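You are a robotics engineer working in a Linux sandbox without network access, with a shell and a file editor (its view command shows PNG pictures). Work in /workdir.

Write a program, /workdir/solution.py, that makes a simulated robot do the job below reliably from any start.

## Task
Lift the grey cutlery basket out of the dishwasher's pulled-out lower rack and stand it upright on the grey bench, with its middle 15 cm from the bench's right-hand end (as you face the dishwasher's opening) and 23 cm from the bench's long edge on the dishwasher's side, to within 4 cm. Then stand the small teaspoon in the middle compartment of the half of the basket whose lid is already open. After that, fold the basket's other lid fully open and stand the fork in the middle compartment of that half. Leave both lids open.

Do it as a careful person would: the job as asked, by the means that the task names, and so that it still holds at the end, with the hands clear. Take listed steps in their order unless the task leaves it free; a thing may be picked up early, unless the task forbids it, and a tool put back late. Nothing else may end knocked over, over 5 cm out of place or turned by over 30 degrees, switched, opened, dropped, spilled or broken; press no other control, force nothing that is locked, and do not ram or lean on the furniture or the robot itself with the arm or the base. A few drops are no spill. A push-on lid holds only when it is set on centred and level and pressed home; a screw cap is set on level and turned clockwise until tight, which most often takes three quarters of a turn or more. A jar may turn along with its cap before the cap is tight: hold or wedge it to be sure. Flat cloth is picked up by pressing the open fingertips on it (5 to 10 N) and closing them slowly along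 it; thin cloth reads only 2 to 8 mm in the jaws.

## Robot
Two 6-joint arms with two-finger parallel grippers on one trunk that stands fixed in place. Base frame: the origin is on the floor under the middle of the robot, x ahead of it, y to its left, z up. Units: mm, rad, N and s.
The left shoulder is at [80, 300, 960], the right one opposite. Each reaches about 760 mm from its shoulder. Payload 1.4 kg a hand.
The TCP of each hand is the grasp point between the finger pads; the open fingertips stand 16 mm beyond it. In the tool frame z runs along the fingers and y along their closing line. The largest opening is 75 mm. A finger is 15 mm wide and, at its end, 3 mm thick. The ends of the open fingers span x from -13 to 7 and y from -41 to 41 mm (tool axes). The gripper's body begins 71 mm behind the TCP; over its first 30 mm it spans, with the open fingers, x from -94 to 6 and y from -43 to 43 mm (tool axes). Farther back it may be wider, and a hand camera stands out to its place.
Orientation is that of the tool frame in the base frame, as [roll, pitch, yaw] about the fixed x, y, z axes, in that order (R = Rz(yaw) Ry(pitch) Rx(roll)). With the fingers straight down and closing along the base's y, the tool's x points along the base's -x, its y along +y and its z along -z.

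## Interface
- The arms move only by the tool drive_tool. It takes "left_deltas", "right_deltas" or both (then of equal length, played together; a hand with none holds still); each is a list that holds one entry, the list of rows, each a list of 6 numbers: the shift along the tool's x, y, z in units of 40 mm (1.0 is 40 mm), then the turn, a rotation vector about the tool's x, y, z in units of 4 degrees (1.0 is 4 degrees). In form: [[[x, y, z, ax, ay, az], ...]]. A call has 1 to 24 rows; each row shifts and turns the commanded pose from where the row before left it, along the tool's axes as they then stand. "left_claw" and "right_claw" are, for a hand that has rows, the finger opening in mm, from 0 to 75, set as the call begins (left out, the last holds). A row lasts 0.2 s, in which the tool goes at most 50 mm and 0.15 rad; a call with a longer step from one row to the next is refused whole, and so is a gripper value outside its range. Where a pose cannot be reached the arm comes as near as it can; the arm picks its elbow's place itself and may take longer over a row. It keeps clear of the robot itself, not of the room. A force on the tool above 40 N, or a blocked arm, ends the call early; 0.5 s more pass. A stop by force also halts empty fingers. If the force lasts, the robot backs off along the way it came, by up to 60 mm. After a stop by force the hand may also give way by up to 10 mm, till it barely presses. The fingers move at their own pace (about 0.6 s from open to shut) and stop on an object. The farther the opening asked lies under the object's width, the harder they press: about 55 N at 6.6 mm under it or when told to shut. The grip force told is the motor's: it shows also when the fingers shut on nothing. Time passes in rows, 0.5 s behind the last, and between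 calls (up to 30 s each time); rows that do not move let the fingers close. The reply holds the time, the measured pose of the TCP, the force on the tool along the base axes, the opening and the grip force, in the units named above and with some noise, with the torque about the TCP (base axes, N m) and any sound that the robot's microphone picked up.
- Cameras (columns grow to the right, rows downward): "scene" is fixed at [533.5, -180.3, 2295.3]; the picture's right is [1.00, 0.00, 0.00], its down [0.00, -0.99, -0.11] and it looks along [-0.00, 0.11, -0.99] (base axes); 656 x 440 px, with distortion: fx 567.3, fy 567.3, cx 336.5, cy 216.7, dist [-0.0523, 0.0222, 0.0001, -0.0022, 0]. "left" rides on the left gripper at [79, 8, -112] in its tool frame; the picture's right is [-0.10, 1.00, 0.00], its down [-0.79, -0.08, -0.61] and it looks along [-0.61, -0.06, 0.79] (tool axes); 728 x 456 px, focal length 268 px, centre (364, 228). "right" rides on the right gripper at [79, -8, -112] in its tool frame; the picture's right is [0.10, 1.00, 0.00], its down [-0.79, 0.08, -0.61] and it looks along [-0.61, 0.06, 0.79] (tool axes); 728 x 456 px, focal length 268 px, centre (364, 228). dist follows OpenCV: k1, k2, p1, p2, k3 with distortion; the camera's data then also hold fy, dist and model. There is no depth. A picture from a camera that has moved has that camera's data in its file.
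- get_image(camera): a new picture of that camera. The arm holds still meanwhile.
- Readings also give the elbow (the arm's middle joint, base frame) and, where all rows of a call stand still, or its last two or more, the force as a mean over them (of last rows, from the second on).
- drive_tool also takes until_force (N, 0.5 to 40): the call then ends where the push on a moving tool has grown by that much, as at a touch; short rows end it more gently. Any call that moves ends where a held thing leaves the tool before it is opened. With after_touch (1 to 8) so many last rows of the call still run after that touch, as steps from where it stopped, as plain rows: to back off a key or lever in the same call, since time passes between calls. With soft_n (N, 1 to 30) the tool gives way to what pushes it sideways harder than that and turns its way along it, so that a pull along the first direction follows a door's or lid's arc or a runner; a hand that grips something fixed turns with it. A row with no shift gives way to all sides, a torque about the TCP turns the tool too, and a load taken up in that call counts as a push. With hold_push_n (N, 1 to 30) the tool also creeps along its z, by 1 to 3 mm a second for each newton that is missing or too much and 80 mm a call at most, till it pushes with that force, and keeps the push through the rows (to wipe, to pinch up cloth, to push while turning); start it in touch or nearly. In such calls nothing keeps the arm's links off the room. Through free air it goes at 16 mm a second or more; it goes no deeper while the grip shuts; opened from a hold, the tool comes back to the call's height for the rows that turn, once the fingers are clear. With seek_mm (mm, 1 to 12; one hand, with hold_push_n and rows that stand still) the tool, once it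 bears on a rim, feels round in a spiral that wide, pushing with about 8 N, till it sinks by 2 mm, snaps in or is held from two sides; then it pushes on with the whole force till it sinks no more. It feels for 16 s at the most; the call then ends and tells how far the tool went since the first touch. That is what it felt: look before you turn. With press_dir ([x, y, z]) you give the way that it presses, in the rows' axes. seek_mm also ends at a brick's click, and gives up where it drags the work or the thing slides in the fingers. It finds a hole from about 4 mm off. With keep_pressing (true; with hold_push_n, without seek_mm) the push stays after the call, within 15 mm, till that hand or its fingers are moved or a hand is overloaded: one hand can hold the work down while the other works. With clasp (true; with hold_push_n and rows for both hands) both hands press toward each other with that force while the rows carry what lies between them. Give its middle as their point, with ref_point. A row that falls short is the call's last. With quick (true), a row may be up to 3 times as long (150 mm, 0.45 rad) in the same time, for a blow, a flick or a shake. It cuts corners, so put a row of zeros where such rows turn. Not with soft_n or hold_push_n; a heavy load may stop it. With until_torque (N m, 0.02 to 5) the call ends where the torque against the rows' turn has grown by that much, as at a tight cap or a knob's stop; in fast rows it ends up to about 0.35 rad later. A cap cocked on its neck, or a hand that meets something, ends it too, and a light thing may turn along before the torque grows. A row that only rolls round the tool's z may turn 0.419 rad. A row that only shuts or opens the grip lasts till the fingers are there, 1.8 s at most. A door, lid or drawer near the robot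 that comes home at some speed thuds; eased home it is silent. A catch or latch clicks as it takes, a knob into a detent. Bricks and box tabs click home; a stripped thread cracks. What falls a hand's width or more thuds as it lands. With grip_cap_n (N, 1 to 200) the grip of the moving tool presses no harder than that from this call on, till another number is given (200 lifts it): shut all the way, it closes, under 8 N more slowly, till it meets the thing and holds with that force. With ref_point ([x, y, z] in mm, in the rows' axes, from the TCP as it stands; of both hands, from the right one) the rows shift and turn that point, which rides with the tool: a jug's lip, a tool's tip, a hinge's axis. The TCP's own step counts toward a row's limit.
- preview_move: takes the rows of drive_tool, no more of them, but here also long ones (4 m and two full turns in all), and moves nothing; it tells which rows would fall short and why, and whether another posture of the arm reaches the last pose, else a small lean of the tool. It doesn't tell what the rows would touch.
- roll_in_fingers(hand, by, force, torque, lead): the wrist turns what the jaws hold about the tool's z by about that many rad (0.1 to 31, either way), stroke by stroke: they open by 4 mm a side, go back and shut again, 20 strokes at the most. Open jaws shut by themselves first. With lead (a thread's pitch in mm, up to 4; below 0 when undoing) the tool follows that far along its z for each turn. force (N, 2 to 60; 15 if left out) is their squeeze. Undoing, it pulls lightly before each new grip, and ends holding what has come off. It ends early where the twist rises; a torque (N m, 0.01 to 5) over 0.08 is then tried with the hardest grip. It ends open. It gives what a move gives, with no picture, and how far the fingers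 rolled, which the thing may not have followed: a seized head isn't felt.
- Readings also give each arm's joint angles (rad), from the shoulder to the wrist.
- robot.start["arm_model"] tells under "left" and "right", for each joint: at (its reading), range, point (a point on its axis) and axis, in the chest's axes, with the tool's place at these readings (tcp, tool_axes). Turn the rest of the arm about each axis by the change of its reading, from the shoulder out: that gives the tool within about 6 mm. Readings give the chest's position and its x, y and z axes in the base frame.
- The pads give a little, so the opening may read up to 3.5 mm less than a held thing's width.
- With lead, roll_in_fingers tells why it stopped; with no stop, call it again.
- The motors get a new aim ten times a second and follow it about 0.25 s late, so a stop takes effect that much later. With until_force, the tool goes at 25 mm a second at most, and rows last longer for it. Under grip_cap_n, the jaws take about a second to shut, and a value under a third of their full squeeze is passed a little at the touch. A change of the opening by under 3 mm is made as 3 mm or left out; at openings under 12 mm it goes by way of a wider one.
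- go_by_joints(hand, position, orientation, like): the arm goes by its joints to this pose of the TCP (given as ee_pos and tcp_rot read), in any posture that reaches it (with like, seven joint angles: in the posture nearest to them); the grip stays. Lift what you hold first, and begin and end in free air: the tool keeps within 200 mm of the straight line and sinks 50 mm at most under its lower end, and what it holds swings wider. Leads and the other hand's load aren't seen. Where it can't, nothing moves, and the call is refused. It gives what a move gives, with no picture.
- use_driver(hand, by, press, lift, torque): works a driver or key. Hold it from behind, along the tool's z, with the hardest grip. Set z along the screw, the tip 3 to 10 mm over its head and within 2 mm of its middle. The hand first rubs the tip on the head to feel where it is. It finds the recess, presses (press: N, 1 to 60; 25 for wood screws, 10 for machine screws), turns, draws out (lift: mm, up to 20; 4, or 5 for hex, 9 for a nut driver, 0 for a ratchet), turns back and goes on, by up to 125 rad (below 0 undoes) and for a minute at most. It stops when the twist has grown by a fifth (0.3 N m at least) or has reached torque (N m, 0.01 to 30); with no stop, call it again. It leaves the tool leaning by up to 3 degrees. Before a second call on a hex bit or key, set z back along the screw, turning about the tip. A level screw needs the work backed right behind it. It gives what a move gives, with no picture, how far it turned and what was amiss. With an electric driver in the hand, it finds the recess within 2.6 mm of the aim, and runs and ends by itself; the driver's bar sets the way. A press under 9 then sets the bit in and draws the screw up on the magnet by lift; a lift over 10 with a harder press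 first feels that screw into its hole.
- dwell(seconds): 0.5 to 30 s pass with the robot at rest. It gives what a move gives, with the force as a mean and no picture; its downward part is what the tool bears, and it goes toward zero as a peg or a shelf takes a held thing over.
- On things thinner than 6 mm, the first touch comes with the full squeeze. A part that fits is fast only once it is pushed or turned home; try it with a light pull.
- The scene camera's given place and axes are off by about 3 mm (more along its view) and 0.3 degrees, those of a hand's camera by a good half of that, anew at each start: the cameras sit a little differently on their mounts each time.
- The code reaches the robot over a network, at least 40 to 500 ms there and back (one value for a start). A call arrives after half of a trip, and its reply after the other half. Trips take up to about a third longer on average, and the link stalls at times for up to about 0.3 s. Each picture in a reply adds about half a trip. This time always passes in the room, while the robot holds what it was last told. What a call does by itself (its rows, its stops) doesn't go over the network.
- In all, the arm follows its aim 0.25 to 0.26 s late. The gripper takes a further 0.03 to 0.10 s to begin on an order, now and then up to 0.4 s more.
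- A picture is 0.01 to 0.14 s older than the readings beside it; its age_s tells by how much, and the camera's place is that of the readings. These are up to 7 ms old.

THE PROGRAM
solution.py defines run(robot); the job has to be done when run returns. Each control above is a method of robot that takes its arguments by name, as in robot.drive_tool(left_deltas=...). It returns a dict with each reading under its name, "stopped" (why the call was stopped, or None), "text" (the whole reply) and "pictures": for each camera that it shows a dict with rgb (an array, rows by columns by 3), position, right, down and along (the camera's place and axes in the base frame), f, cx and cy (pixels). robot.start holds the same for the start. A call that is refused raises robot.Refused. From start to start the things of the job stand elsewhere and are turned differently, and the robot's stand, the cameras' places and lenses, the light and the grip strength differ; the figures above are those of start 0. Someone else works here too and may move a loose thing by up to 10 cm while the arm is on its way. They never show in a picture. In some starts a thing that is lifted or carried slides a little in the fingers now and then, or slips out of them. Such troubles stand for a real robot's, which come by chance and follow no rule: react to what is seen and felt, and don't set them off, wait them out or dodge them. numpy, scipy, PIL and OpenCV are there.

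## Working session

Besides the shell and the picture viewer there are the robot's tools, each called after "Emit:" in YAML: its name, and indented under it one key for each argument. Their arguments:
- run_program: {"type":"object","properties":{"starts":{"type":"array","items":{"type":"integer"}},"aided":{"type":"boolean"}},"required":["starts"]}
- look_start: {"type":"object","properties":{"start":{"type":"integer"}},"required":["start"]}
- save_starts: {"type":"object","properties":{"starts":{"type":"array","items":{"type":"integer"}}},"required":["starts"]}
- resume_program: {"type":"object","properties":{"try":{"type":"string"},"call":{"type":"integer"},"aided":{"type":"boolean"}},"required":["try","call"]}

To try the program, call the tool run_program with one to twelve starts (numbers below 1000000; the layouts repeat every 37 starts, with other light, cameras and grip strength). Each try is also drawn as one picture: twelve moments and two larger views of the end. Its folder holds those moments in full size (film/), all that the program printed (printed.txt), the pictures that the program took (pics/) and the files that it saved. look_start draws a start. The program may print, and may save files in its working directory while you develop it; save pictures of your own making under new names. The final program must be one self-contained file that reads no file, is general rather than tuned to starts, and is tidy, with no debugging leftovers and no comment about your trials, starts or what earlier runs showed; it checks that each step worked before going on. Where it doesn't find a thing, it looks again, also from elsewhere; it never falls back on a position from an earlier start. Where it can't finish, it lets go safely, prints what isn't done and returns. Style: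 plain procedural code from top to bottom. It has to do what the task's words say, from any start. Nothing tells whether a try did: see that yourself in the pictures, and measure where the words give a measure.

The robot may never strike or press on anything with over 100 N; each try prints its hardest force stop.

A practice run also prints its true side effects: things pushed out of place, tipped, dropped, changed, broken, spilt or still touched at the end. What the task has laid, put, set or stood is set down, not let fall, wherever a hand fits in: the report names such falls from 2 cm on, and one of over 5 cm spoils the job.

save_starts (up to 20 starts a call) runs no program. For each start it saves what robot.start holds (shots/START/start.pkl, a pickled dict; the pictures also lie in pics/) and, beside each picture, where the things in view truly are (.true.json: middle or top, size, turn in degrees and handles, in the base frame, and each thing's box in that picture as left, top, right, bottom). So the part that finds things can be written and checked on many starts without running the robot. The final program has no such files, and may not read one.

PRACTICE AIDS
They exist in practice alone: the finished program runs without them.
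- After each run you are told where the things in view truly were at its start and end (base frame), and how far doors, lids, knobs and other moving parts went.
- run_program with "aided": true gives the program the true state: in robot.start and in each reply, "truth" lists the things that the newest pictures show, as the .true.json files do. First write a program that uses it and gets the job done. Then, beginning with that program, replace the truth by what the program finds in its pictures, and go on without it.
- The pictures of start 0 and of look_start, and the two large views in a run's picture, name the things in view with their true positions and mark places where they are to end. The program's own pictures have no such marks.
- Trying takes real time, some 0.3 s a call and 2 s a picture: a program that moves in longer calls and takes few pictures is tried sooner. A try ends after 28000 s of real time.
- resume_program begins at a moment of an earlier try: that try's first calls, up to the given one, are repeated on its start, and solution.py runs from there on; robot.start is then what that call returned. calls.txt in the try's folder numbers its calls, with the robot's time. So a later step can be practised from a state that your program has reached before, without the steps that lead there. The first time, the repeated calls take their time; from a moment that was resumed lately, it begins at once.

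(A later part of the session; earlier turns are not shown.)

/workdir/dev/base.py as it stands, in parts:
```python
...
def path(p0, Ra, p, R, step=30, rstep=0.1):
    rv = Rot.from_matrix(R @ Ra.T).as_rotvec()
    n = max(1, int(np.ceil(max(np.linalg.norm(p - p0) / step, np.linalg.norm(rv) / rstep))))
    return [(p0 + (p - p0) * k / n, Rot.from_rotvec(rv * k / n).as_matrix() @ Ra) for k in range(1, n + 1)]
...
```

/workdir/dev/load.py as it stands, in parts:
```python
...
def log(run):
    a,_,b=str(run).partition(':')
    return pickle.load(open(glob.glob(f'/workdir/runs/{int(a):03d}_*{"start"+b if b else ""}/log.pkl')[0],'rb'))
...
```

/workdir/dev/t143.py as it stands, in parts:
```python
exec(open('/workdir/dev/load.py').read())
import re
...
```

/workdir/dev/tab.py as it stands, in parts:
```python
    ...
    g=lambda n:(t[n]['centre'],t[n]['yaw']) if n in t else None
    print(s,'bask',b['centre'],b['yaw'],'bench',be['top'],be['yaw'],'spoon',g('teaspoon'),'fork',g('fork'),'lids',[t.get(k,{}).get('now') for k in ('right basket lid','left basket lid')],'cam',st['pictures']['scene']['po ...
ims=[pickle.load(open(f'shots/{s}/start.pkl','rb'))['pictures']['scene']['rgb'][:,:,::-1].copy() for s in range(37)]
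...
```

```bash
cd /workdir && cat parts/50_basket* parts/25_cutlery*; cat dev/log_tail.py
```

```text
# ---------------------------------------------------------------- the basket

def basket_goal():
    return apply(WORLD['bench'], [150, 230, 0])


def bar_grips():
    """Tool poses in the basket's frame that pinch the bar from above and below, coming over the shut lid."""
    skew, roll = combinations(np.arange(-60, 61, 5) * DEG, [np.pi / 2, -np.pi / 2])
    grips = backed(pose_of([0, 0, BAR_MIDDLE], pointing(np.pi + skew, 0, roll)), 6)
    balls = hand_balls(45)[16:]
    gaps = box_distance(obstacles(None, skip=('bar',)), apply_each(WORLD['basket'] @ grips, balls[:, :3])) - balls[:, 3]
    if gaps.min(1).max() < 3:
        raise Setback('the handle of the basket cannot be reached')
    return grips[gaps.min(1) >= 3]


def top_grips():
    """Tool poses in the basket's frame that pinch the sides of the bar from above, beside the lids' tabs."""
    y, slope, roll = combinations([-35, 35], np.arange(50, 131, 10) * DEG, [0, np.pi])
    return pose_of(np.c_[0 * y, y, 205 + 0 * y], pointing(np.pi / 2, slope, roll)) @ pose_of(-FINGERTIP)


def top_marks(stands):
    """Marks for holding the basket from above, by stand, hand and grip."""
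    poses = (stands[:, None] @ top_grips()).reshape(-1, 4, 4)
    ways = np.stack([poses, backed(poses, 50)], 1)
    marks = np.stack([ease(hand, ways, around_basket(hand), 50).reshape(len(stands), -1) for hand in SIDE], 1)
    return np.minimum(marks, 30) - 15 * np.abs(top_grips()[:, 1, 2])


def leaning(stands, lean):
    return stands @ pose_of([0, 0, 0], turn(1, -lean))


def righting(stands):
    """How the handle moves when a basket that leans in these poses comes down flat."""
    return (turn(2, heading(stands[..., :3, 0].T).T) - stands[..., :3, :3]) @ [81, 0, BAR_MIDDLE]


def hold_marks(stands, grips, leans=LEANS):
    """Marks for holding the basket where it stands, by stand, hand, grip and how far it leans away from the hand."""
    leant = leaning(stands[:, None, None], leans)
    poses = leant @ grips[:, None]
    ways = np.stack([shifted(backed(poses, DRAW_BACK), righting(leant)), poses, shifted(poses, [0, 0, 170])], 3).reshape(-1, 3, 4, 4)
    marks = np.stack([ease(hand, ways, around_basket(hand), 45).reshape(len(stands), len(grips), -1) for hand in SIDE], 1)
    return np.minimum(marks, 30) - 6 * np.abs(grips[:, None, 1, 2]) - 60 * leans


def stands_at_goal():
    """For each way the basket may face, its roomiest pose at the goal, and that room."""
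    yaws = heading(WORLD['washer'][:, 0]) + np.arange(0, 360, 5) * DEG
    yaw, dx, dy = combinations(yaws, np.arange(-30, 31, 4), np.arange(-30, 31, 4))
    stands = upright(basket_goal() + np.c_[dx, dy, 0 * dx], yaw)
    room = np.minimum(room_to_stand('basket', stands), 1.2 * (36 - np.hypot(dx, dy))).reshape(len(yaws), -1)
    return stands.reshape(len(yaws), -1, 4, 4)[range(len(yaws)), room.argmax(1)], room.max(1)


def prospects(stand):
    """A mark for how well the rest of the job can be done with the basket standing so."""
    marks = [supposing({'basket': stand}, plan_lid, half)[0] for half in (1, -1) if not is_open(half)]
    for name in set(CUTLERY) - set(WORLD['standing']):
        ways = [supposing({'basket': stand, 'lids': BOTH_OPEN}, plan_standing, hand, name, end_grips(name)[0]) for hand in SIDE]
        marks.append(2.5 * max(mark for mark, _ in ways))
    return min(marks, default=30)


def plan_stand():
    """The basket's pose at the goal that leaves the most room for setting it down and for the rest of the job."""
    grips = bar_grips()
    stands, room = stands_at_goal()
    here, there = hold_marks(WORLD['basket'][None], grips, LEANS[:1]), hold_marks(stands, grips)
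    worth = np.minimum(room, np.maximum(np.minimum(here, there).max((1, 2, 3)), 0) + 10)
    judged = []
    while worth.argmax() not in judged:
        judged.append(worth.argmax())
        worth[judged[-1]] = min(worth.max(), prospects(stands[judged[-1]]))
    print('stand', stands[worth.argmax()][:3, 3], heading(stands[worth.argmax()][:, 0]) / DEG, 'worth', worth.max(), room[worth.argmax()], len(judged))  #D
    return stands[worth.argmax()]


def level_way(hand, start, stand, grip):
    """Tool poses that carry the basket level from the start to above the stand on the roomiest of many bows, or None."""
    ways = bows(start, shifted(stand @ grip, [0, 0, start[2, 3] - BENCH_TOP - BAR_MIDDLE]), 400, [105, 105, 45, 0.6])
    marks = ease(hand, ways[:, ::-3], around_basket(hand), 14, carried('basket', shifted(grip, [0, 0, SAG])))
    return ways[np.argmax(np.minimum(marks, 35) - np.linspace(0, 8, len(ways)))] if marks.max() > 4 else None


def plan_carry():
    """The hand, the grip and the basket's pose for setting it down: at its stand, or where it can be taken on from above."""
    grips, direct = bar_grips(), WORLD['stand'][None]
    here = hold_marks(WORLD['basket'][None], grips, LEANS[:1])
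    x, y, yaw = combinations(np.arange(100, 520, 40), np.arange(130, 620, 40), np.arange(0, 360, 20) * DEG)
    others = WORLD['bench'] @ upright(np.c_[x, y, 0 * x], yaw)
    others = others[supposing({'lying': {}}, room_to_stand, 'basket', others) > 20]
    onward = np.minimum(top_marks(others), top_marks(direct)).max((1, 2))
    for stands, most in ((direct, np.array([30])), (others, onward)):
        marks = np.minimum(np.minimum(here, hold_marks(stands, grips)), most[:, None, None, None])
        cost = np.array([apart(stand, WORLD['stand'], 150) / 10 for stand in stands]) + 40 * (room_to_stand('basket', stands) < 14)
        worth = marks - cost[:, None, None, None] - 1000 * (marks < 0)
        for place in zip(*np.unravel_index(np.argsort(-worth, axis=None)[:12], marks.shape)):
            hand, grip, stand = list(SIDE)[place[1]], grips[place[2]], leaning(stands[place[0]], LEANS[place[3]])
            if marks[place] > 0 and level_way(hand, shifted(WORLD['basket'] @ grip, [0, 0, LIFT]), stand, grip) is not None:
                print('carry', hand, grip[:3, 2] * 57, grip[2, 1], LEANS[place[3]] / DEG, stand[:3, 3], heading(stand[:, 0]) / DEG, marks[place])  #D
                return hand, grip, stand
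    raise Setback('there is no way to bring the basket to its place')


def take_basket(hand, grip):
    """Grips the basket by its handle and lifts it."""
    park(other(hand))
    measure_lid(hand, WORLD['basket'] @ grip, 1)
    if WORLD['lids'][1] > LID_OPEN / 2:
        raise Setback('a lid stands in the way of the handle')
    travel(hand, backed(WORLD['basket'] @ grip, 45), claw=45)
    sight_lid(hand, 1)
    glide(hand, backed(WORLD['basket'] @ grip, 25), within=1.5)
    glide(hand, WORLD['basket'] @ grip, step=10, within=1.5)
    take_hold(hand, 'basket', grip)
    glide(hand, shifted(tool_aimed(hand), [0, 0, LIFT]), step=12, within=None)
    show(hand, 'lifted')  #D
    check_grip(hand, 'basket')


def sight_held_basket(hand):
    """Sees from above where the basket hangs, and notes that as the hand's grip on it."""
    check_grip(hand, 'basket')
    held = held_pose(hand)
    seen = fit_basket(scene_picture(), held, [15, 15, 2, 0.01, 0.01, 0.1])
    if seen is not None:
        miss = (seen - held)[:3] @ [0, 0, BAR_MIDDLE, 1] * [1, 1, 0]
        print('held miss', miss, (heading(seen[:, 0]) - heading(held[:, 0])) / DEG)  #D
        twist = turn(2, heading(seen[:, 0]) - heading(held[:, 0]))
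        note_hold(hand, 'basket', inv(pose_of(held[:3, 3] + miss, twist @ held[:3, :3])) @ tool_now(hand))


def set_basket_down(hand, stand):
    """Carries the basket to the stand, lowers it there and draws the hand back."""
    way = level_way(hand, tool_aimed(hand), stand, ARM[hand]['grip'])
    if way is None:
        raise Setback('there is no room to carry the basket')
    glide(hand, way, step=20, within=None)
    for height in (205, 190, 130, 75, 30):
        sag = lag(hand)
        glide(hand, shifted(stand @ ARM[hand]['grip'], [0, 0, height - sag]), step=15, within=None)
        show(hand, 'foot miss %s' % (held_pose(hand) - stand)[:3, 3])  #D
        if lag(hand) > max(sag, 0) + 12:
            raise Setback('the basket meets something on its way down')
        if height in (205, 130):
            sight_held_basket(hand)
    sink_to_touch(hand, 100, firmly=1.5)
    show(hand, 'touch')  #D
    if held_pose(hand)[2, 3] > BENCH_TOP + 35:
        raise Setback('the basket rests on something other than the bench')
    WORLD['basket'] = upright(stand[:3, 3], heading(stand[:, 0]))
    glide(hand, shifted(tool_aimed(hand), righting(stand)), step=4, within=None)
    show(hand, 'righted')  #D
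    let_go(hand, 36)
    show(hand, 'let go')  #D
    glide(hand, backed(tool_aimed(hand), DRAW_BACK), step=12, within=None)


def plan_shift():
    """The hand, the top grip and the basket's poses for bringing it low over the bench to its stand, or part of the way.

    The last stretch only skims the bench. The farther the basket is carried, the more room it needs where it is set down.
    """
    spread = min(apart(WORLD['basket'], WORLD['stand'], 150) / 200, 1) * np.array([70, 70, 0, 0.4])
    ways, plans = bows(WORLD['basket'], WORLD['stand'], 500, spread), []
    steps = np.arange(ways.shape[1])
    hops, needed = np.interp(steps[::-1], [4, 7], [SKIM, HOP])[:, None] * [0, 0, 1], np.interp(steps, [5, 9], [-3, 15])
    room = room_to_stand('basket', shifted(ways, hops).reshape(-1, 4, 4)).reshape(len(ways), -1)
    roomy = np.minimum(room, 20).mean(1) + np.minimum(room.min(1), 20) - np.linspace(0, 6, len(ways))
    for k in np.argsort(-roomy)[:8]:
        so_far = np.minimum.accumulate(top_marks(np.concatenate([[WORLD['basket']], ways[k]])))[1:]
        marks = np.minimum(so_far, 100 * (room_to_stand('basket', ways[k]) - needed)[:, None, None])
        worth = marks + whim(marks.shape) + roomy[k] + 25 * steps[:, None, None] - 2000 * (marks < 0)
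        last, side, grip = np.unravel_index(worth.argmax(), worth.shape)
        plans.append((worth.max(), marks[last, side, grip], list(SIDE)[side], top_grips()[grip], shifted(ways[k], hops)[:last + 1]))
    _, mark, hand, grip, way = max(plans, key=lambda plan: plan[0])
    print('shift', len(way), len(ways[0]), mark, hand, apply(grip, FINGERTIP), grip[:3, 2], 'room', room.min(1).max(), way[-1][:3, 3])  #D
    if mark < 0:
        raise Setback('there is no way to bring the basket to its place')
    return hand, grip, way


def shift_basket():
    """Takes the basket by its handle from above and brings it toward its stand."""
    hand, grip, way = plan_shift()
    from_above = WORLD['basket']
    measure_basket(hand, backed(from_above @ grip, 45))
    travel(hand, backed(WORLD['basket'] @ grip, 50), claw=50)
    sight_lid(hand, 1)
    way, floor = shifted(way, (WORLD['basket'] - from_above)[:3, 3]), WORLD['basket'][2, 3]
    stand = shifted(way[-1], [0, 0, floor - way[-1][2, 3]])
    glide(hand, backed(WORLD['basket'] @ grip, 28), step=12, within=1.5)
    glide(hand, WORLD['basket'] @ grip, step=8, within=None)
    show(hand, 'at bar')  #D
    if lag(hand) > 7:
        raise Setback('the %s hand does not come round the handle' % hand)
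    take_hold(hand, 'basket', grip)
    show(hand, 'holds')  #D
    glide(hand, shifted(tool_aimed(hand), [0, 0, way[0][2, 3] - floor]), step=8)
    show(hand, 'hop')  #D
    for part in np.array_split(way, 1 + len(way) // 6):
        glide(hand, part @ grip, step=12, within=None)
        show(hand, 'carried')  #D
        if apart(tool_aimed(hand), tool_now(hand), 100) > 20:
            raise Setback('the basket meets something on its way')
        settle(hand, 3)
    check_grip(hand, 'basket')
    glide(hand, shifted(stand @ grip, [0, 0, SKIM]), step=8, within=None)
    sink_to_touch(hand, 60, firmly=1.5)
    show(hand, 'touch %.1f' % (held_pose(hand)[2, 3] - floor))  #D
    if held_pose(hand)[2, 3] > floor + 10 + 0.6 * len(way):
        raise Setback('the basket rests on something other than the bench')
    WORLD['basket'] = stand
    let_go(hand, 45)
    glide(hand, backed(tool_aimed(hand), 50), step=12, within=None)


def stands_well():
    """Whether the basket is near enough to its goal, and either as planned or so that the rest of the job is easy."""
    off = norm((WORLD['basket'][:3, 3] - basket_goal())[:2])
    as_planned = apart(WORLD['basket'], WORLD['stand'], 110) < 15 + 5 * WORLD['setbacks']
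    return off < 35 and as_planned or off < 29 and prospects(WORLD['basket']) > 18


def place_basket():
    """Sees to it that the basket stands at its goal."""
    for _ in range(6):
        find_basket()
        print('basket off by', (WORLD['basket'][:3, 3] - basket_goal()))  #D
        if WORLD['basket'][2, 3] > BENCH_TOP + 40:
            WORLD['stand'] = supposing({'lying': {}}, plan_stand)
            if WORLD['setbacks']:
                find_missing_pieces()
            hand, grip, stand = plan_carry()
            for name in list(WORLD['lying']):
                make_room(name, upright(stand[:3, 3], heading(stand[:, 0])))
            take_basket(hand, grip)
            set_basket_down(hand, stand)
        elif stands_well():
            return
        else:
            shift_basket()
    raise Setback('the basket does not stand at its place')
# ---------------------------------------------------------------- finding the cutlery

def outline_of(name):
    """Points all round a piece of cutlery, in its own frame, and their outward normals."""
    shape = CUTLERY[name]
    loop = np.vstack([shape, shape[::-1] * [1, -1, 1], shape[:1]])
    run = np.r_[0, np.cumsum(norm(np.diff(loop, axis=0), axis=1))]
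    places = np.arange(0, run[-1], 2.5)
    points, ahead = (np.stack([np.interp(places + more, run, column) for column in loop.T], 1) for more in (0, 0.1))
    return points, unit((ahead - points)[:, [1, 0, 2]] * [-1, 1, 0])


def outline_strength(cam, points, normals, poses, width):
    """For each pose, how well the picture has an edge all along the outline and a calm surface beyond."""
    edge, beside = (project(cam, apply_each(poses, spots)) for spots in (points, points + width * normals))
    inside, outside, beyond = (sample(cam['light'], edge + out * (beside - edge)) for out in (-1, 1, 3))
    shading = outside - beyond
    signs = np.nan_to_num(np.tanh(norm(inside - outside - 0.8 * shading, axis=2)) - np.tanh(norm(shading, axis=2)))
    headward = points[:, 0] > np.percentile(points[:, 0], 58)
    parts = np.array([np.average(signs, 1, 1e-6 + (1 + 3 * normals[:, 0] ** 2) * (side * points[:, 1] > 0) * end)
                      for side in (1, -1) for end in (headward, ~headward)])
    return parts.mean(0) - 0.7 * parts.std(0)


def fit_outline(cam, points, normals, pose, spread):
    """The pose near a guess at which the outline fits best, and its strength; spread is in the pose's axes."""
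    pixel = norm(pose[:3, 3] - cam['pose'][:3, 3]) / cam['lens'][0, 0]
    random, middle, deviation = np.random.default_rng(0), np.zeros(6), np.diag(spread)
    for width in np.geomspace(max(2.6, pixel), np.clip(2 * pixel, 1, max(1.65, pixel)), 9):
        tries = middle + random.normal(size=(400, 6)) @ deviation
        strength = outline_strength(cam, points, normals, pose @ pose_of(tries[:, :3], spin(tries[:, 3:])), width)
        best = tries[np.argsort(0.002 * np.square(tries / spread).sum(1) - strength)[:30]]
        middle, deviation = best.mean(0), np.linalg.cholesky(np.cov(best.T) + np.diag(np.square(spread)) * 1e-4).T
    pose = pose @ pose_of(middle[:3], spin(middle[3:]))
    return pose, outline_strength(cam, points, normals, pose[None], width)[0]


def track_piece(cam, name, pose, pivot, spread):
    """Like fit_outline, for as much of a piece as is in view; spread is about a pivot in the piece's frame."""
    points, normals = outline_of(name)
    seen = in_view(cam, project(cam, apply(pose, points + 5 * normals))) & in_view(cam, project(cam, apply(pose, points + [6, 0, 0])))
    if seen.sum() < 30:
        return pose, 0
    found, strength = fit_outline(cam, points[seen] - pivot, normals[seen], pose @ pose_of(pivot), spread)
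    return found @ pose_of(-pivot), strength


def within_bench(places):
    """How far each place is inside the bench's edges."""
    along, across = np.moveaxis(apply(inv(WORLD['bench']), places)[..., :2], -1, 0)
    return np.min([along, across, BENCH_WIDTH - across], 0)


def bare_bench(cam, places):
    """Whether each place is on the bench top and not hidden from the camera by the robot, the dishwasher or the basket."""
    eye, bare = cam['pose'][:3, 3], within_bench(places) > 2
    inverses, sizes = around_basket(cam['name'], 'bench', *CUTLERY)
    body, size = box(WORLD['basket'], (-90, 90), (-120, 120), (0, 135))
    for inverse, size in zip([*inverses, inv(body)], [*sizes, size]):
        size, start, way = size + 8, apply(inverse, eye), (places[::3, ::3] - eye) @ inverse[:3, :3].T + 1e-6
        enter, leave = np.sort([(-size - start) / way, (size - start) / way], 0)
        passes = np.maximum(enter.max(-1), 0) > np.minimum(leave.min(-1), 1)
        bare &= np.kron(passes, np.ones((3, 3), bool))[:len(places), :len(places)]
    return bare


def find_cutlery(cam, centre, reach, height_doubt):
    """(merit, name, pose) of what looks like a fork or a teaspoon within reach of a place, the likeliest first."""
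    step = 2.0
    span = np.arange(-reach - 120, reach + 120, step)
    places = np.stack([*np.meshgrid(span + centre[0], span + centre[1]), np.full((len(span), len(span)), BENCH_TOP)], -1)
    view = sample(cam['light'], project(cam, places + [0, 0, 7]))
    known = np.isfinite(view).all(2) & bare_bench(cam, places)
    if not known.any():
        return []
    view[~known] = np.median(view[known], 0)
    ground = cv2.medianBlur(np.uint8(np.clip(view * 36, 0, 255)), 25) / 36
    odd = np.float32(np.tanh(norm(view - ground, axis=2) / 0.8) * known)
    allowed = known & (norm(places[..., :2] - centre[:2], axis=2) < reach) & (within_bench(places) > 20)
    finds = []
    for name in CUTLERY:
        matches, tried = [], []
        for yaw in np.arange(0, 360, 4) * DEG:
            body = np.zeros((115, 115), np.uint8)
            cv2.fillPoly(body, [np.int32(((outline_of(name)[0] @ turn(2, yaw).T)[:, :2] / step + 57) * 16)], 1, shift=4)
            ring = cv2.dilate(body, np.ones((11, 11))) - cv2.dilate(body, np.ones((3, 3)))
            score = cv2.filter2D(odd, -1, np.float32(body / body.sum() - 1.5 * ring / ring.sum())) * allowed
            matches.append((score.max(), places.reshape(-1, 3)[score.argmax()], yaw))
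        for score, place, yaw in sorted(matches, key=lambda match: -match[0]):
            if len(tried) < 6 and score > 0.08 and all(norm(place - p) > 40 or abs(np.cos(yaw - y)) < 0.9 for p, y in tried):
                tried.append((place, yaw))
                for way in (yaw, yaw + np.pi):
                    pose, strength = fit_outline(cam, *outline_of(name), upright(place, way), [8, 3, height_doubt, 1e-3, 1e-3, 0.05])
                    finds.append((strength * (1.15 if name == 'fork' else 1), name, pose))
                    if strength < 0.03:
                        break
    distinct = []
    for find in sorted(finds, key=lambda find: -find[0]):
        if all((np.abs(apply(inv(pose), find[2][:3, 3])[:2]) > [90, 20]).any() for _, _, pose in distinct):
            distinct.append(find)
    return distinct


# ---- development only
import pickle as _pickle, traceback as _tb
np.set_printoptions(precision=1, suppress=True, linewidth=170)
_LOG = []
class _Spy:
    def __init__(s, robot): s.r = robot; s.start = robot.start; s.Refused = robot.Refused; s.n = 0
    def __getattr__(s, name):
        def call(**k):
            if name == 'get_image' and sum(e['call'] == name for e in _LOG) > 120: raise KeyError('too many pictures')
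            r = getattr(s.r, name)(**k); s.n += 1
            import copy, sys
            f = sys._getframe(1); where = []
            while f and f.f_code.co_name != 'run': where.append(f.f_code.co_name); f = f.f_back
            _LOG.append(dict(n=s.n, call=name, args=k, reply=r, now={a: b for a, b in NOW.items() if a not in ('pictures', 'truth')}, arm=copy.deepcopy(ARM), world=copy.deepcopy({a: b for a, b in WORLD.items() if a != 'robot'}), where=where[::-1]))
            return r
        return call
def show(hand, tag=''):
    T, A = tool_now(hand), tool_aimed(hand)
    print(len(_LOG), tag, hand[0], 't', NOW['t'], 'p', T[:3, 3], 'err', T[:3, 3] - A[:3, 3], spin_vector(T[:3, :3] @ A[:3, :3].T) / DEG, 'F', NOW[hand + '_force'], 'open', NOW[hand + '_opening'])
_SEEN = []
def _note(trouble):
    print('   at call', len(_LOG), 't', NOW['t'], [f.name for f in _tb.extract_tb(trouble.__traceback__)][1:])
    _SEEN.append(str(trouble)[:32])
    if not isinstance(trouble, (Setback, WORLD['robot'].Refused)) or _SEEN.count(_SEEN[-1]) >= 5: raise trouble
_run = run
def run(robot):
    try: _run(_Spy(robot))
    except Exception: print(_tb.format_exc())
    finally: _pickle.dump((robot.start, _LOG), open('log.pkl', 'wb'))
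```

```bash
cd /workdir && ls runs | tail -40 | tr '\n' ' '; echo; for d in runs/042_* runs/044_* runs/045_*; do echo "== $d"; grep -E "^in hand|^basket seen|^standing|Setback|foot \[|touch \[" $d/printed.txt | awk '/^in hand/{printf "H%s ", $3; next} /^standing/{printf "S%.0f ", $2; next} /^basket seen/{gsub(/[\[\]]/," "); if ($3=="None") printf "bNone "; else printf "b%.0f ", sqrt($3*$3+$4*$4); next} /Setback/{printf "<<%s>> ", substr($0,10,40); next} /foot \[/{printf "f%s ", $NF; next} /touch \[/{printf "t%s | ", $NF}'; echo; done
```

```text
042_start1067 042_start1090 042_start1109 042_start1131 042_start1163 042_start1186 042_start134 042_start59 043_start1011 043_start1045 043_start1090 043_start1131 043_start1186 043_start133 043_start134 043_start59 044_start3000 044_start3001 044_start3002 044_start3003 044_start3004 044_start3005 044_start3006 044_start3007 044_start3008 044_start3009 044_start3010 044_start3019 045_start3002 045_start3007 045_start3010 045_start3011 045_start3012 045_start3013 045_start3014 045_start3015 045_start3016 045_start3017 045_start3018 045_start3020 
== runs/042_start1011
b3 b15 H0.24 <<the left arm was stopped in row 7 (left >> <<the teaspoon is not where it was>> H0.12 <<the left arm was stopped in row 1 (left >> H0.22 <<the left arm was stopped in row 7 (left >> H0.07 H0.65 b11 H0.08 b8 S12 b5 f8.2 f8.2 f8.2 f8.2 t8.2 | b6 b7 H0.48 <<the right arm was stopped in row 6 (righ>> <<the right arm was stopped in row 7 (righ>> H0.56 H0.6 b2 H0.52 b4 S14 b2 f9.6 f9.6 f9.6 f9.6 t9.6 | b6 b7 
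== runs/042_start1023
b5 b8 H0.66 b8 H0.17 b2 S12 b1 f7.5 f7.5 f7.5 f7.5 t7.5 | b9 b2 H0.41 H0.0 b11 H0.0 b7 S10 b5 f9.8 f9.8 f9.8 f9.8 t9.8 | b2 b8 
== runs/042_start1045
b3 b3 H0.71 b4 H0.42 b1 S12 b3 f7.8 f7.8 f7.8 f7.8 t7.8 | b12 b4 H0.0 H0.65 b2 H0.58 b12 S13 b6 f9.9 f9.9 f9.9 f9.9 t9.9 | b2 b2 
== runs/042_start1052
H0.54 b6 b8 <<the left hand does not hold the teaspoon>> <<the left hand does not hold the teaspoon>> H0.53 b15 H0.45 b7 S12 b2 f7.8 f7.8 f7.8 f7.8 t7.8 | b5 b9 H0.71 H0.4 b7 H0.38 b2 S13 b2 f9.8 f9.8 f9.8 f9.8 t9.8 | b6 b14 
== runs/042_start1067
b7 b14 H0.22 H0.71 b16 H0.33 b1 S12 b1 f7.7 f7.7 f7.7 f7.7 t7.7 | b2 b3 H0.46 H0.54 b1 H0.65 b2 S14 b2 f10.2 f10.2 f10.2 f10.2 t10.2 | b2 b7 
== runs/042_start1090
H0.28 b5 <<the right arm was stopped in row 5 (righ>> bNone <<the left hand does not see the basket wh>> bNone <<the left hand does not see the basket wh>> bNone <<the left hand does not see the basket wh>> bNone <<the left hand does not see the basket wh>> bNone <<the left hand does not see the basket wh>> <<t isinstance(trouble, (Setback, WORLD['r>> << Setback('the %s hand does not see the b>> <<>.Setback: the left hand does not see th>> 
== runs/042_start1109
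b8 b4 H0.49 <<the teaspoon is not where it was>> H0.6 H0.67 <<the left arm was stopped in row 4 (left >> H0.66 b7 H0.31 b2 S12 b2 f8.2 f8.2 f8.2 f8.2 t8.2 | b5 b7 H0.38 H0.7 b8 H0.62 b1 S14 b1 f9.9 f9.9 f9.9 f9.9 t9.9 | b7 b4 
== runs/042_start1131
b8 b12 H0.63 b3 H0.32 b2 S11 b2 f7.3 f7.3 f7.3 f7.3 t7.3 | b10 b13 b13 b12 H0.73 H0.0 H0.61 b5 H0.67 b2 S14 b2 f10.3 f10.3 f10.3 f10.3 t10.3 | b11 b11 
== runs/042_start1163
H0.47 b8 b11 H0.38 b16 H0.38 b5 S12 b4 b1 b3 <<the fork is not where it was>> H0.45 H0.0 H0.69 b8 H0.6 b6 S13 b3 f10.0 f10.0 f10.0 f10.0 t10.0 | b3 b13 
== runs/042_start1186
b3 b14 <<the teaspoon is not where it was>> <<the left hand does not hold the teaspoon>> H0.0 H0.64 b20 H0.23 b5 S12 b3 f7.4 f7.4 f7.4 f7.4 t7.4 | b4 b6 H0.6 H0.71 b7 H0.42 b0 S14 b2 f9.6 f9.6 f9.6 f9.6 t9.4 | b7 b16 
== runs/042_start134
b4 b51 <<the right hand does not see the basket w>> b2 b11 <<the right arm was stopped in row 6 (righ>> b6 <<the right arm was stopped in row 2 (righ>> b6 H0.75 H0.59 b6 H0.3 b13 S4 b7 f7.3 f7.3 f7.3 f7.3 t7.3 | b6 b2 b1 H0.52 H0.57 b4 H0.46 b9 S14 f9.8 f9.8 f9.8 f9.8 t9.8 | b2 b5 
== runs/042_start59
b14 b27 b7 <<the right hand does not hold the basket:>> b1 <<the right hand does not hold the basket:>> b4 b5 H0.6 H0.0 H0.52 b4 H0.21 b4 S-6 S-1 S5 b3 f7.2 f7.2 f7.2 f7.2 t7.2 | b1 b12 b5 H0.41 H0.65 <<the left arm finds no place to look from>> H0.67 b10 H0.37 b16 S14 f9.5 f9.5 f9.5 f9.5 t9.5 | b9 b3 
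== runs/044_start3000
b7 b65 <<the left hand does not see the basket wh>> b16 <<the right hand does not hold the basket:>> b12 b14 H0.69 b12 H0.42 b2 S12 b2 f7.6 f7.6 f7.6 f7.6 t7.6 | b8 b8 H0.48 <<the fork cannot be taken that way>> H0.64 H0.52 b4 H0.51 b14 S13 b7 f9.4 f9.4 f9.4 f9.4 t9.4 | b5 <<the lid is not to be seen clearly>> b20 b10 
== runs/044_start3001
b3 b5 H0.54 b6 H0.4 b2 S13 b3 f8.0 f8.0 f8.0 f8.0 t8.0 | b5 b6 H0.69 <<the fork cannot be taken that way>> <<the left arm was stopped in row 1 (left >> H0.56 H0.67 b2 H0.23 b1 S13 b1 f9.1 f9.1 f9.1 f9.1 t9.1 | b5 b8 
== runs/044_start3002
b5 b9 H0.52 H0.58 b9 H0.34 b5 S13 <<the left arm was stopped in row 1 (left >> <<the teaspoon is not to be seen on the be>> <<the teaspoon is not to be seen on the be>> <<the teaspoon is not to be seen on the be>> <<the teaspoon is not to be seen on the be>> <<the teaspoon is not to be seen on the be>> <<t isinstance(trouble, (Setback, WORLD['r>> << Setback('the %s is not to be seen on th>> <<>.Setback: the teaspoon is not to be see>> 
== runs/044_start3003
b10 b7 H0.78 <<the teaspoon is not where it was>> H0.7 b7 H0.46 b2 S12 b2 f7.9 f7.9 f7.9 f7.9 t7.9 | b4 b4 H0.51 H0.69 b6 H0.71 b1 S13 b3 f9.8 f9.8 f9.8 f9.8 t9.8 | b4 b3 
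== runs/044_start3004
b3 b7 <<the teaspoon is not where it was>> H0.7 b5 H0.33 b1 S12 b1 f7.0 f7.0 f7.0 f7.0 b6 b10 H0.0 H0.57 b8 H0.53 b2 S13 b1 f9.6 f9.6 f9.6 f9.6 t9.6 | b9 b7 
== runs/044_start3005
H0.0 b2 b3 H0.0 H0.53 b7 H0.39 b2 S12 b5 f7.8 f7.8 f7.8 f7.8 t7.8 | b2 b7 H0.69 H0.63 b5 H0.48 b5 S13 b3 f9.6 f9.6 f9.6 f9.6 t9.6 | b7 b4 
== runs/044_start3006
b6 b7 H0.58 b9 H0.33 b2 S12 b2 f7.8 f7.8 f7.8 f7.8 t7.8 | b3 b5 H0.0 H0.63 b7 H0.64 S13 b6 f9.5 f9.5 f9.5 f9.5 t9.5 | b8 b8 
== runs/044_start3007
b6 b3 H0.66 <<the left hand does not hold the teaspoon>> <<the left hand does not hold the teaspoon>> H0.52 <<the left arm was stopped in row 6 (left >> <<the teaspoon is out of reach>> <<the teaspoon is out of reach>> <<the teaspoon is out of reach>> <<the teaspoon is out of reach>> <<the teaspoon is out of reach>> <<t isinstance(trouble, (Setback, WORLD['r>> << Setback('the %s is out of reach' % name>> <<>.Setback: the teaspoon is out of reach>> 
== runs/044_start3008
b4 b9 H0.0 H0.58 b11 H0.11 b2 S12 b2 f7.5 f7.5 f7.5 f7.5 t7.5 | b7 b5 H0.69 H0.65 b7 H0.61 b2 S13 b5 f9.6 f9.6 f9.6 f9.6 t9.6 | b6 b9 
== runs/044_start3009
b4 b9 H0.4 H0.76 b12 H0.4 b3 S12 b3 f7.8 f7.8 f7.8 f7.8 t7.8 | b5 b7 H0.43 H0.0 b10 H0.0 b5 S10 b2 f10.5 f10.5 f10.5 f10.5 t10.5 | b8 b5 
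== runs/044_start3010
b6 b6 <<the teaspoon is not where it was>> <<the teaspoon is out of reach>> <<the teaspoon is out of reach>> <<the teaspoon is out of reach>> <<the teaspoon is out of reach>> <<the teaspoon is out of reach>> <<t isinstance(trouble, (Setback, WORLD['r>> << Setback('the %s is out of reach' % name>> <<>.Setback: the teaspoon is out of reach>> 
== runs/044_start3019
b14 b6 b7 b7 b9 b10 <<the basket does not stand at its place>> b9 H0.59 H0.51 b9 H0.28 b10 S-5 S0 S6 b4 f7.3 f7.3 f7.3 f7.3 t7.3 | b11 b12 b16 H0.35 H0.49 b15 H0.43 b6 S14 f9.2 f9.2 f9.2 f9.2 t9.2 | b11 b10 
== runs/045_start3002
b4 b11 <<the left arm was stopped in row 7 (left >> <<the left arm was stopped in row 6 (left >> H0.18 H0.62 b8 H0.29 b5 S13 b3 f7.8 f7.8 f7.8 f7.8 t7.8 | b1 b7 H0.0 H0.69 b4 H0.66 S13 b4 f10.2 f10.2 f10.2 f10.2 t10.2 | b5 b9 
== runs/045_start3007
b7 b5 <<the teaspoon is not where it was>> H0.54 H0.68 <<the left arm was stopped in row 12 (left>> H0.64 H0.64 b8 H0.43 b4 S12 b3 f7.6 f7.6 f7.6 f7.6 t7.6 | b1 b9 H0.0 H0.65 b9 H0.45 b4 S13 b1 f9.4 f9.4 f9.4 f9.4 t9.4 | b10 b5 
== runs/045_start3010
b7 b6 <<the left hand does not hold the teaspoon>> <<the left arm was stopped in row 4 (left >> H0.0 H0.65 b6 H0.17 b4 S12 b4 f7.5 f7.5 f7.5 f7.5 t7.5 | b6 b7 H0.63 H0.56 b7 H0.44 b4 S14 b2 f9.5 f9.5 f9.5 f9.5 t9.5 | b7 b5 
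== runs/045_start3011
b8 b5 <<the left hand does not hold the teaspoon>> <<the left hand does not hold the teaspoon>> <<the left arm was stopped in row 7 (left >> H0.35 b18 H0.2 b29 S12 b37 f8.4 f8.4 f8.4 f8.4 <<the teaspoon meets something on its way >> b7 H0.67 b7 H0.51 b3 S12 b3 f8.0 f8.0 <<the teaspoon meets something on its way >> b4 H0.45 b5 H0.24 b1 S12 b3 f0.6 f0.0 f0.6 f0.6 t0.6 | <<the left arm has not come where it was s>> <<the left arm has not come where it was s>> <<the left arm has not come where it was s>> <<the left arm has not come where it was s>> <<the left arm has not come where it was s>> <<t isinstance(trouble, (Setback, WORLD['r>> << Setback('the %s arm has not come where >> <<>.Setback: the left arm has not come whe>> 
== runs/045_start3012
b7 b5 <<the teaspoon is not where it was>> <<the left hand does not hold the teaspoon>> H0.38 H0.65 b5 H0.29 b3 S10 b3 f7.8 f7.8 f7.8 f7.8 t7.8 | b8 b6 H0.43 H0.72 b5 H0.46 b3 S13 b2 f9.5 f9.5 f9.5 f9.5 t9.2 | b8 b4 
== runs/045_start3013
H0.44 b9 b13 H0.0 H0.54 b14 H0.54 b4 S12 b4 f8.0 f8.0 f8.0 f8.0 t8.0 | b3 b6 H0.64 H0.0 H0.59 b7 H0.62 b2 S14 b0 f10.2 f10.2 f10.2 f10.2 t10.2 | b6 b16 
== runs/045_start3014
H0.57 b9 b7 H0.72 b7 H0.48 b1 S11 b2 f7.8 f7.8 f7.8 f7.8 t7.8 | b6 b12 <<the fork cannot be taken that way>> H0.0 H0.64 b5 H0.46 b3 S14 b8 f10.1 f10.1 f10.1 f10.1 t10.1 | b13 b7 
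== runs/045_start3015
b10 b1 H0.0 H0.58 b4 H0.41 b2 S12 b3 f8.0 f8.0 f8.0 f8.0 t8.0 | b5 b12 H0.25 H0.57 b12 H0.54 b2 S13 b1 f9.3 f9.3 f9.3 f9.3 t9.3 | b11 b7 
== runs/045_start3016
b5 b8 H0.68 H0.67 b8 H0.36 b3 S12 b3 f7.8 f7.8 f7.8 f7.8 t7.8 | b5 b7 H0.45 H0.6 b7 H0.43 b3 S13 b3 f9.4 f9.4 f9.4 f9.4 t9.4 | b7 b11 
== runs/045_start3017
b8 b71 <<the left hand does not see the basket wh>> b11 b12 H0.0 H0.59 <<the left arm was stopped in row 5 (left >> <<the left arm was stopped in row 7 (left >> H0.56 <<the left arm was stopped in row 9 (left >> <<the left hand does not hold the teaspoon>> H0.66 b16 H0.27 b2 S11 b2 f7.3 f7.3 f7.3 f7.3 t7.3 | b7 b13 H0.0 H0.57 b10 H0.37 b2 S13 b2 f9.4 f9.4 f9.4 f9.4 t9.4 | b12 b17 
== runs/045_start3018
b6 b19 H0.69 <<the left arm was stopped in row 5 (left >> H0.61 <<the left arm was stopped in row 6 (left >> H0.51 b23 H0.35 b4 S12 b3 f7.8 f7.8 f7.8 f7.8 t7.8 | b10 b3 H0.52 H0.58 b4 H0.65 S14 b6 f9.0 f9.0 f9.0 f9.0 t9.0 | b5 b15 
== runs/045_start3020
b2 b9 b10 b11 H0.69 H0.57 b8 H0.21 b7 S4 b3 f7.4 f7.4 f7.4 f7.4 t7.4 | b4 b6 <<the lid is not to be seen clearly>> b8 H0.54 H0.6 b8 H0.34 b6 S12 f9.7 f9.7 f9.7 f9.7 t9.7 | b8 <<the right arm falls short>> b4 <<the right arm falls short>> b8 <<the lid is not to be seen clearly>> b4 <<the lid is not to be seen clearly>> b12 <<the right arm falls short>> <<the right arm falls short>> b6 b7 
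```

```bash
cd /workdir && tail -60 runs/045_start3020/printed.txt | cut -c1-220; cat > /tmp/q.py <<'E'
import sys; sys.path.insert(0,'/workdir/dev')
from load import *
st, L = log('45:3020')
for e in L:
    t = e['reply'].get('text','')
    if 'out of reach' in t:
        i = t.find('out of reach')
        print(e['n'], e['where'], t[max(0,i-250):i+350].replace('\n',' | '))
        print('   aim', np.round(e['arm']['right']['aim']/np.pi*180,1), 'joints', np.round(np.array(e['reply']['right_joint angles'])/np.pi*180,1), e['reply']['right_ee_pos'])
E
export OMP_NUM_THREADS=1 OPENBLAS_NUM_THREADS=1; python3 /tmp/q.py
```

```text
fork seen [421.5   6.9 706.9] 75.60542597445306
fork tracked [419.1   7.5 708. ] 76.28892383290795 0.3901258599920108
235 touch l t 398.6 p [407.1 -42.1 729.3] err [-0.  -0.3  6.9] [ 0.1 -0.3  0.1] F [0.5, -0.3, 2.8] open 50.6
sits [-51.1  -0.1  21.3] [-50.8   0.   16.4]
in hand 0.54 [3.3 0.6 0. ] [-0.1  0.   0.5]
basket off by [17.4 25.7  0. ]
fork options 12l56/-56 12l64/-56 9l74/-56 [30. 30. 30.]
fork seen [418.9   2.1 706.2] -125.24311697061715
fork tracked [416.5   6.4 707.3] -125.77551222086487 0.2759662819117483
277 touch l t 456.0 p [454.6  55.9 727.8] err [ 1.6 -1.1  7.6] [ 0.2  0.1 -0.1] F [-6.9, 2.3, 4.7] open 50.0
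sits [-62.5   1.9  20.5] [-62.5   0.   18.9]
in hand 0.6 [ 2.9  0.  -0.2] [ 0.1  0.  -0. ]
basket seen [5.4 5.6 3.7] [82.6 20.6 23. ]
in hand 0.34 [0.8 0.2 0. ] [-0.3 -0.  -0.8]
basket seen [5.1 2.7 4.7] [92.4 21.8 21. ]
standing 12.316680908203125 [ 55.8  35.  170.3] 0
293 foot [ 45.5  -5.6 129.4] l t 477.9 p [ 305.6 -251.3 1004.9] err [-0.1 -0.7 -0.4] [ 0.2 -0.2  0.2] F [7.7, -9.3, 2.7] open 9.7
296 foot [45.2 -4.3 94.4] l t 481.0 p [ 306.  -250.1  969.8] err [ 0.3  0.5 -0.5] [ 0.2  0.1 -0. ] F [-0.4, 0.6, -0.5] open 9.7
297 foot [45.7 -6.2 57.3] l t 482.4 p [ 306.5 -251.7  932.6] err [ 0.8 -1.1  2.3] [ 0.1  0.1 -0.1] F [1.5, -1.3, 2.2] open 9.7
298 foot [45.4 -6.8 21.8] l t 483.7 p [ 306.2 -252.4  897.2] err [ 0.5 -1.8  1.9] [ 0.1  0.1 -0.1] F [-0.3, 1.0, 1.8] open 9.7
304 touch [ 46.8 -10.1   3.6] 26 l t 488.5 p [ 306.7 -253.8  878.5] err [ 1.  -3.1  7.2] [-0.7 -0.3 -0.3] F [0.7, -0.5, 2.9] open 9.7
basket off by [17.2 25.7  0. ]
basket seen [5.8 5.  3.8] [94.9 18.4 24. ]
lid 1 86.5 0.47508264 [130.6 229.2 400.2]
basket off by [17.3 25.7 -0. ]
Setback: the right arm falls short
   at call 317 t 518.3 ['check_the_end', 'open_lid', 'measure_lid', 'measure_basket', 'look_from', 'travel', 'drive']
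basket off by [17.4 25.7  0. ]
basket seen [ 2.7 -3.   3.4] [48.   2.5 23. ]
lid 1 85.0 0.55266887 [ 84.3 246.6 190. ]
basket off by [17.6 25.4 -0. ]
Setback: the right arm falls short
   at call 326 t 541.1 ['check_the_end', 'open_lid', 'measure_lid', 'measure_basket', 'look_from', 'travel', 'drive']
basket off by [17.3 25.7  0. ]
basket seen [0.4 7.6 0.1] [  99.5 -152.2   24. ]
lid 1 88.0 0.06803053 [ -6.1 -77.8 382.7]
Setback: the lid is not to be seen clearly
   at call 330 t 548.2 ['check_the_end', 'open_lid', 'measure_lid']
basket off by [17.2 25.7  0. ]
basket seen [-3.4 -1.9 -7.7] [ 93.8 -33.1  21. ]
lid 1 22.75 0.15088032 [ 40.4 -64.7 410.8]
Setback: the lid is not to be seen clearly
   at call 335 t 559.6 ['check_the_end', 'open_lid', 'measure_lid']
basket off by [17.3 25.8  0. ]
basket seen [ 7.9  8.8 -0.5] [ 80.5 -13.1  23. ]
lid 1 88.0 0.6415897 [222.8 225.9 160.6]
basket off by [17.4 25.7  0. ]
Setback: the right arm falls short
   at call 345 t 587.1 ['check_the_end', 'open_lid', 'measure_lid', 'measure_basket', 'look_from', 'travel', 'drive']
basket off by [17.3 25.7  0. ]
Setback: the right arm falls short
   at call 349 t 596.9 ['check_the_end', 'open_lid', 'measure_lid', 'measure_basket', 'look_from', 'travel', 'drive']
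basket off by [17.4 25.7 -0. ]
basket seen [4.7 4.4 0.7] [93.4 84.6 24. ]
lid 1 86.5 0.6699241 [199.6 228.5 357.3]
basket off by [17.1 25.3  0. ]
basket seen [-0.1  6.8  1.4] [ 71.7 -94.2  24. ]
lid -1 88.75 0.5499923 [-214.7  -38.7  356.2]
basket off by [17.2 25.5  0. ]
Done.
185 ['attempt', 'stand_piece', 'put_in_basket', 'lower_piece', 'sink_to_touch', 'glide', 'drive'] .633, -1.932] | right_force: [-0.4, 1.4, 2.4] | right_wrist_torque: [-0.04, 0.08, -0.03] | right_opening: 7.4 | right_gripper_force: 56.6 | right_joint angles: [-0.154, -0.826, 0.0, 2.941, 0.677, 1.007, -1.206] | right_elbow: [-112.0, -272.8, 1139.0] | right hand out of reach, approached as far as the arm can: row 1 (row 1: the arm would meet the robot's body; short by 4.0 mm and 0.0 rad) | right joints allow a turn about the tool's z of: [0.175, 0.0] | chest position: [0.0, -0.1, 960.1] | chest axes: [[1.0, 0.0, 0.0], [0.0, 1.0, 0.0], [0.0, 0.0, 1.0]]
   aim [ -8.2 -45.9 169.6  36.4  57.9 -68.8] joints [ -8.8 -47.3   0.  168.5  38.8  57.7 -69.1] [199.6, -267.0, 835.8]
317 ['attempt', 'check_the_end', 'open_lid', 'measure_lid', 'measure_basket', 'look_from', 'travel', 'drive'] 35, 0.62, 3.047] | right_force: [2.3, -0.6, 3.0] | right_wrist_torque: [-0.01, 0.07, 0.08] | right_opening: 24.3 | right_gripper_force: 0.1 | right_joint angles: [0.295, -0.998, 0.0, 2.354, 1.201, 1.787, 0.323] | right_elbow: [-133.1, -359.2, 1103.1] | right hand out of reach, approached as far as the arm can: row 8 (row 8: the arm would meet the robot's body; short by 6.0 mm and 0.0 rad) | right joints allow a turn about the tool's z of: [1.92, 0.0] | chest position: [0.0, -0.1, 960.1] | chest axes: [[1.0, 0.0, 0.0], [0.0, 1.0, 0.0], [0.0, 0.0, 1.0]]
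   aim [ 20.7 -59.  139.   67.1 105.4  22.4] joints [ 16.9 -57.2   0.  134.9  68.8 102.4  18.5] [183.4, -285.5, 991.6]
326 ['attempt', 'check_the_end', 'open_lid', 'measure_lid', 'measure_basket', 'look_from', 'travel', 'drive'] 082, 0.736, 2.903] | right_force: [0.3, 1.8, 1.1] | right_wrist_torque: [0.01, 0.03, -0.03] | right_opening: 24.3 | right_gripper_force: 0.0 | right_joint angles: [0.984, -0.937, 0.0, 2.473, 1.377, 2.279, 1.162] | right_elbow: [-47.1, -461.2, 1115.9] | right hand out of reach, approached as far as the arm can: row 17 (row 17: the arm would meet the robot's body; short by 4.0 mm and 0.052 rad) | right joints allow a turn about the tool's z of: [0.524, 0.0] | chest position: [0.0, -0.1, 960.1] | chest axes: [[1.0, 0.0, 0.0], [0.0, 1.0, 0.0], [0.0, 0.0, 1.0]]
   aim [ 66.4 -57.9 146.6  79.4 138.3  78.2] joints [ 56.4 -53.7   0.  141.7  78.9 130.6  66.6] [171.3, -272.6, 960.2]
345 ['attempt', 'check_the_end', 'open_lid', 'measure_lid', 'measure_basket', 'look_from', 'travel', 'drive'] 957, 0.626, -3.121] | right_force: [0.7, -0.6, 1.6] | right_wrist_torque: [-0.02, 0.08, 0.04] | right_opening: 24.3 | right_gripper_force: 0.0 | right_joint angles: [0.698, -0.857, 0.0, 2.377, 1.225, 2.1, 0.628] | right_elbow: [-76.9, -415.1, 1133.1] | right hand out of reach, approached as far as the arm can: row 12 (row 12: the arm would meet the robot's body; short by 8.0 mm and 0.035 rad) | right joints allow a turn about the tool's z of: [1.571, 0.0] | chest position: [0.0, -0.1, 960.1] | chest axes: [[1.0, 0.0, 0.0], [0.0, 1.0, 0.0], [0.0, 0.0, 1.0]]
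   aim [ 44.3 -48.9 138.3  69.6 123.   40.1] joints [ 40.  -49.1   0.  136.2  70.2 120.3  36. ] [190.2, -270.8, 978.9]
349 ['attempt', 'check_the_end', 'open_lid', 'measure_lid', 'measure_basket', 'look_from', 'travel', 'drive'] , -0.386, 0.455] | right_force: [0.8, -0.4, 1.9] | right_wrist_torque: [-0.02, 0.03, 0.03] | right_opening: 24.3 | right_gripper_force: 0.1 | right_joint angles: [-0.848, -0.768, 0.0, 2.456, 1.326, 1.204, 1.866] | right_elbow: [-48.2, -177.0, 1150.1] | right hand out of reach, approached as far as the arm can: row 2 (row 2: the arm would meet the robot's body; short by 3.0 mm and 0.07 rad) | right joints allow a turn about the tool's z of: [0.0, -4.538] | chest position: [0.0, -0.1, 960.1] | chest axes: [[1.0, 0.0, 0.0], [0.0, 1.0, 0.0], [0.0, 0.0, 1.0]]
   aim [-49.5 -44.1 141.1  76.5  68.7 109.2] joints [-48.6 -44.    0.  140.7  76.   69.  106.9] [218.0, -329.6, 969.8]
```

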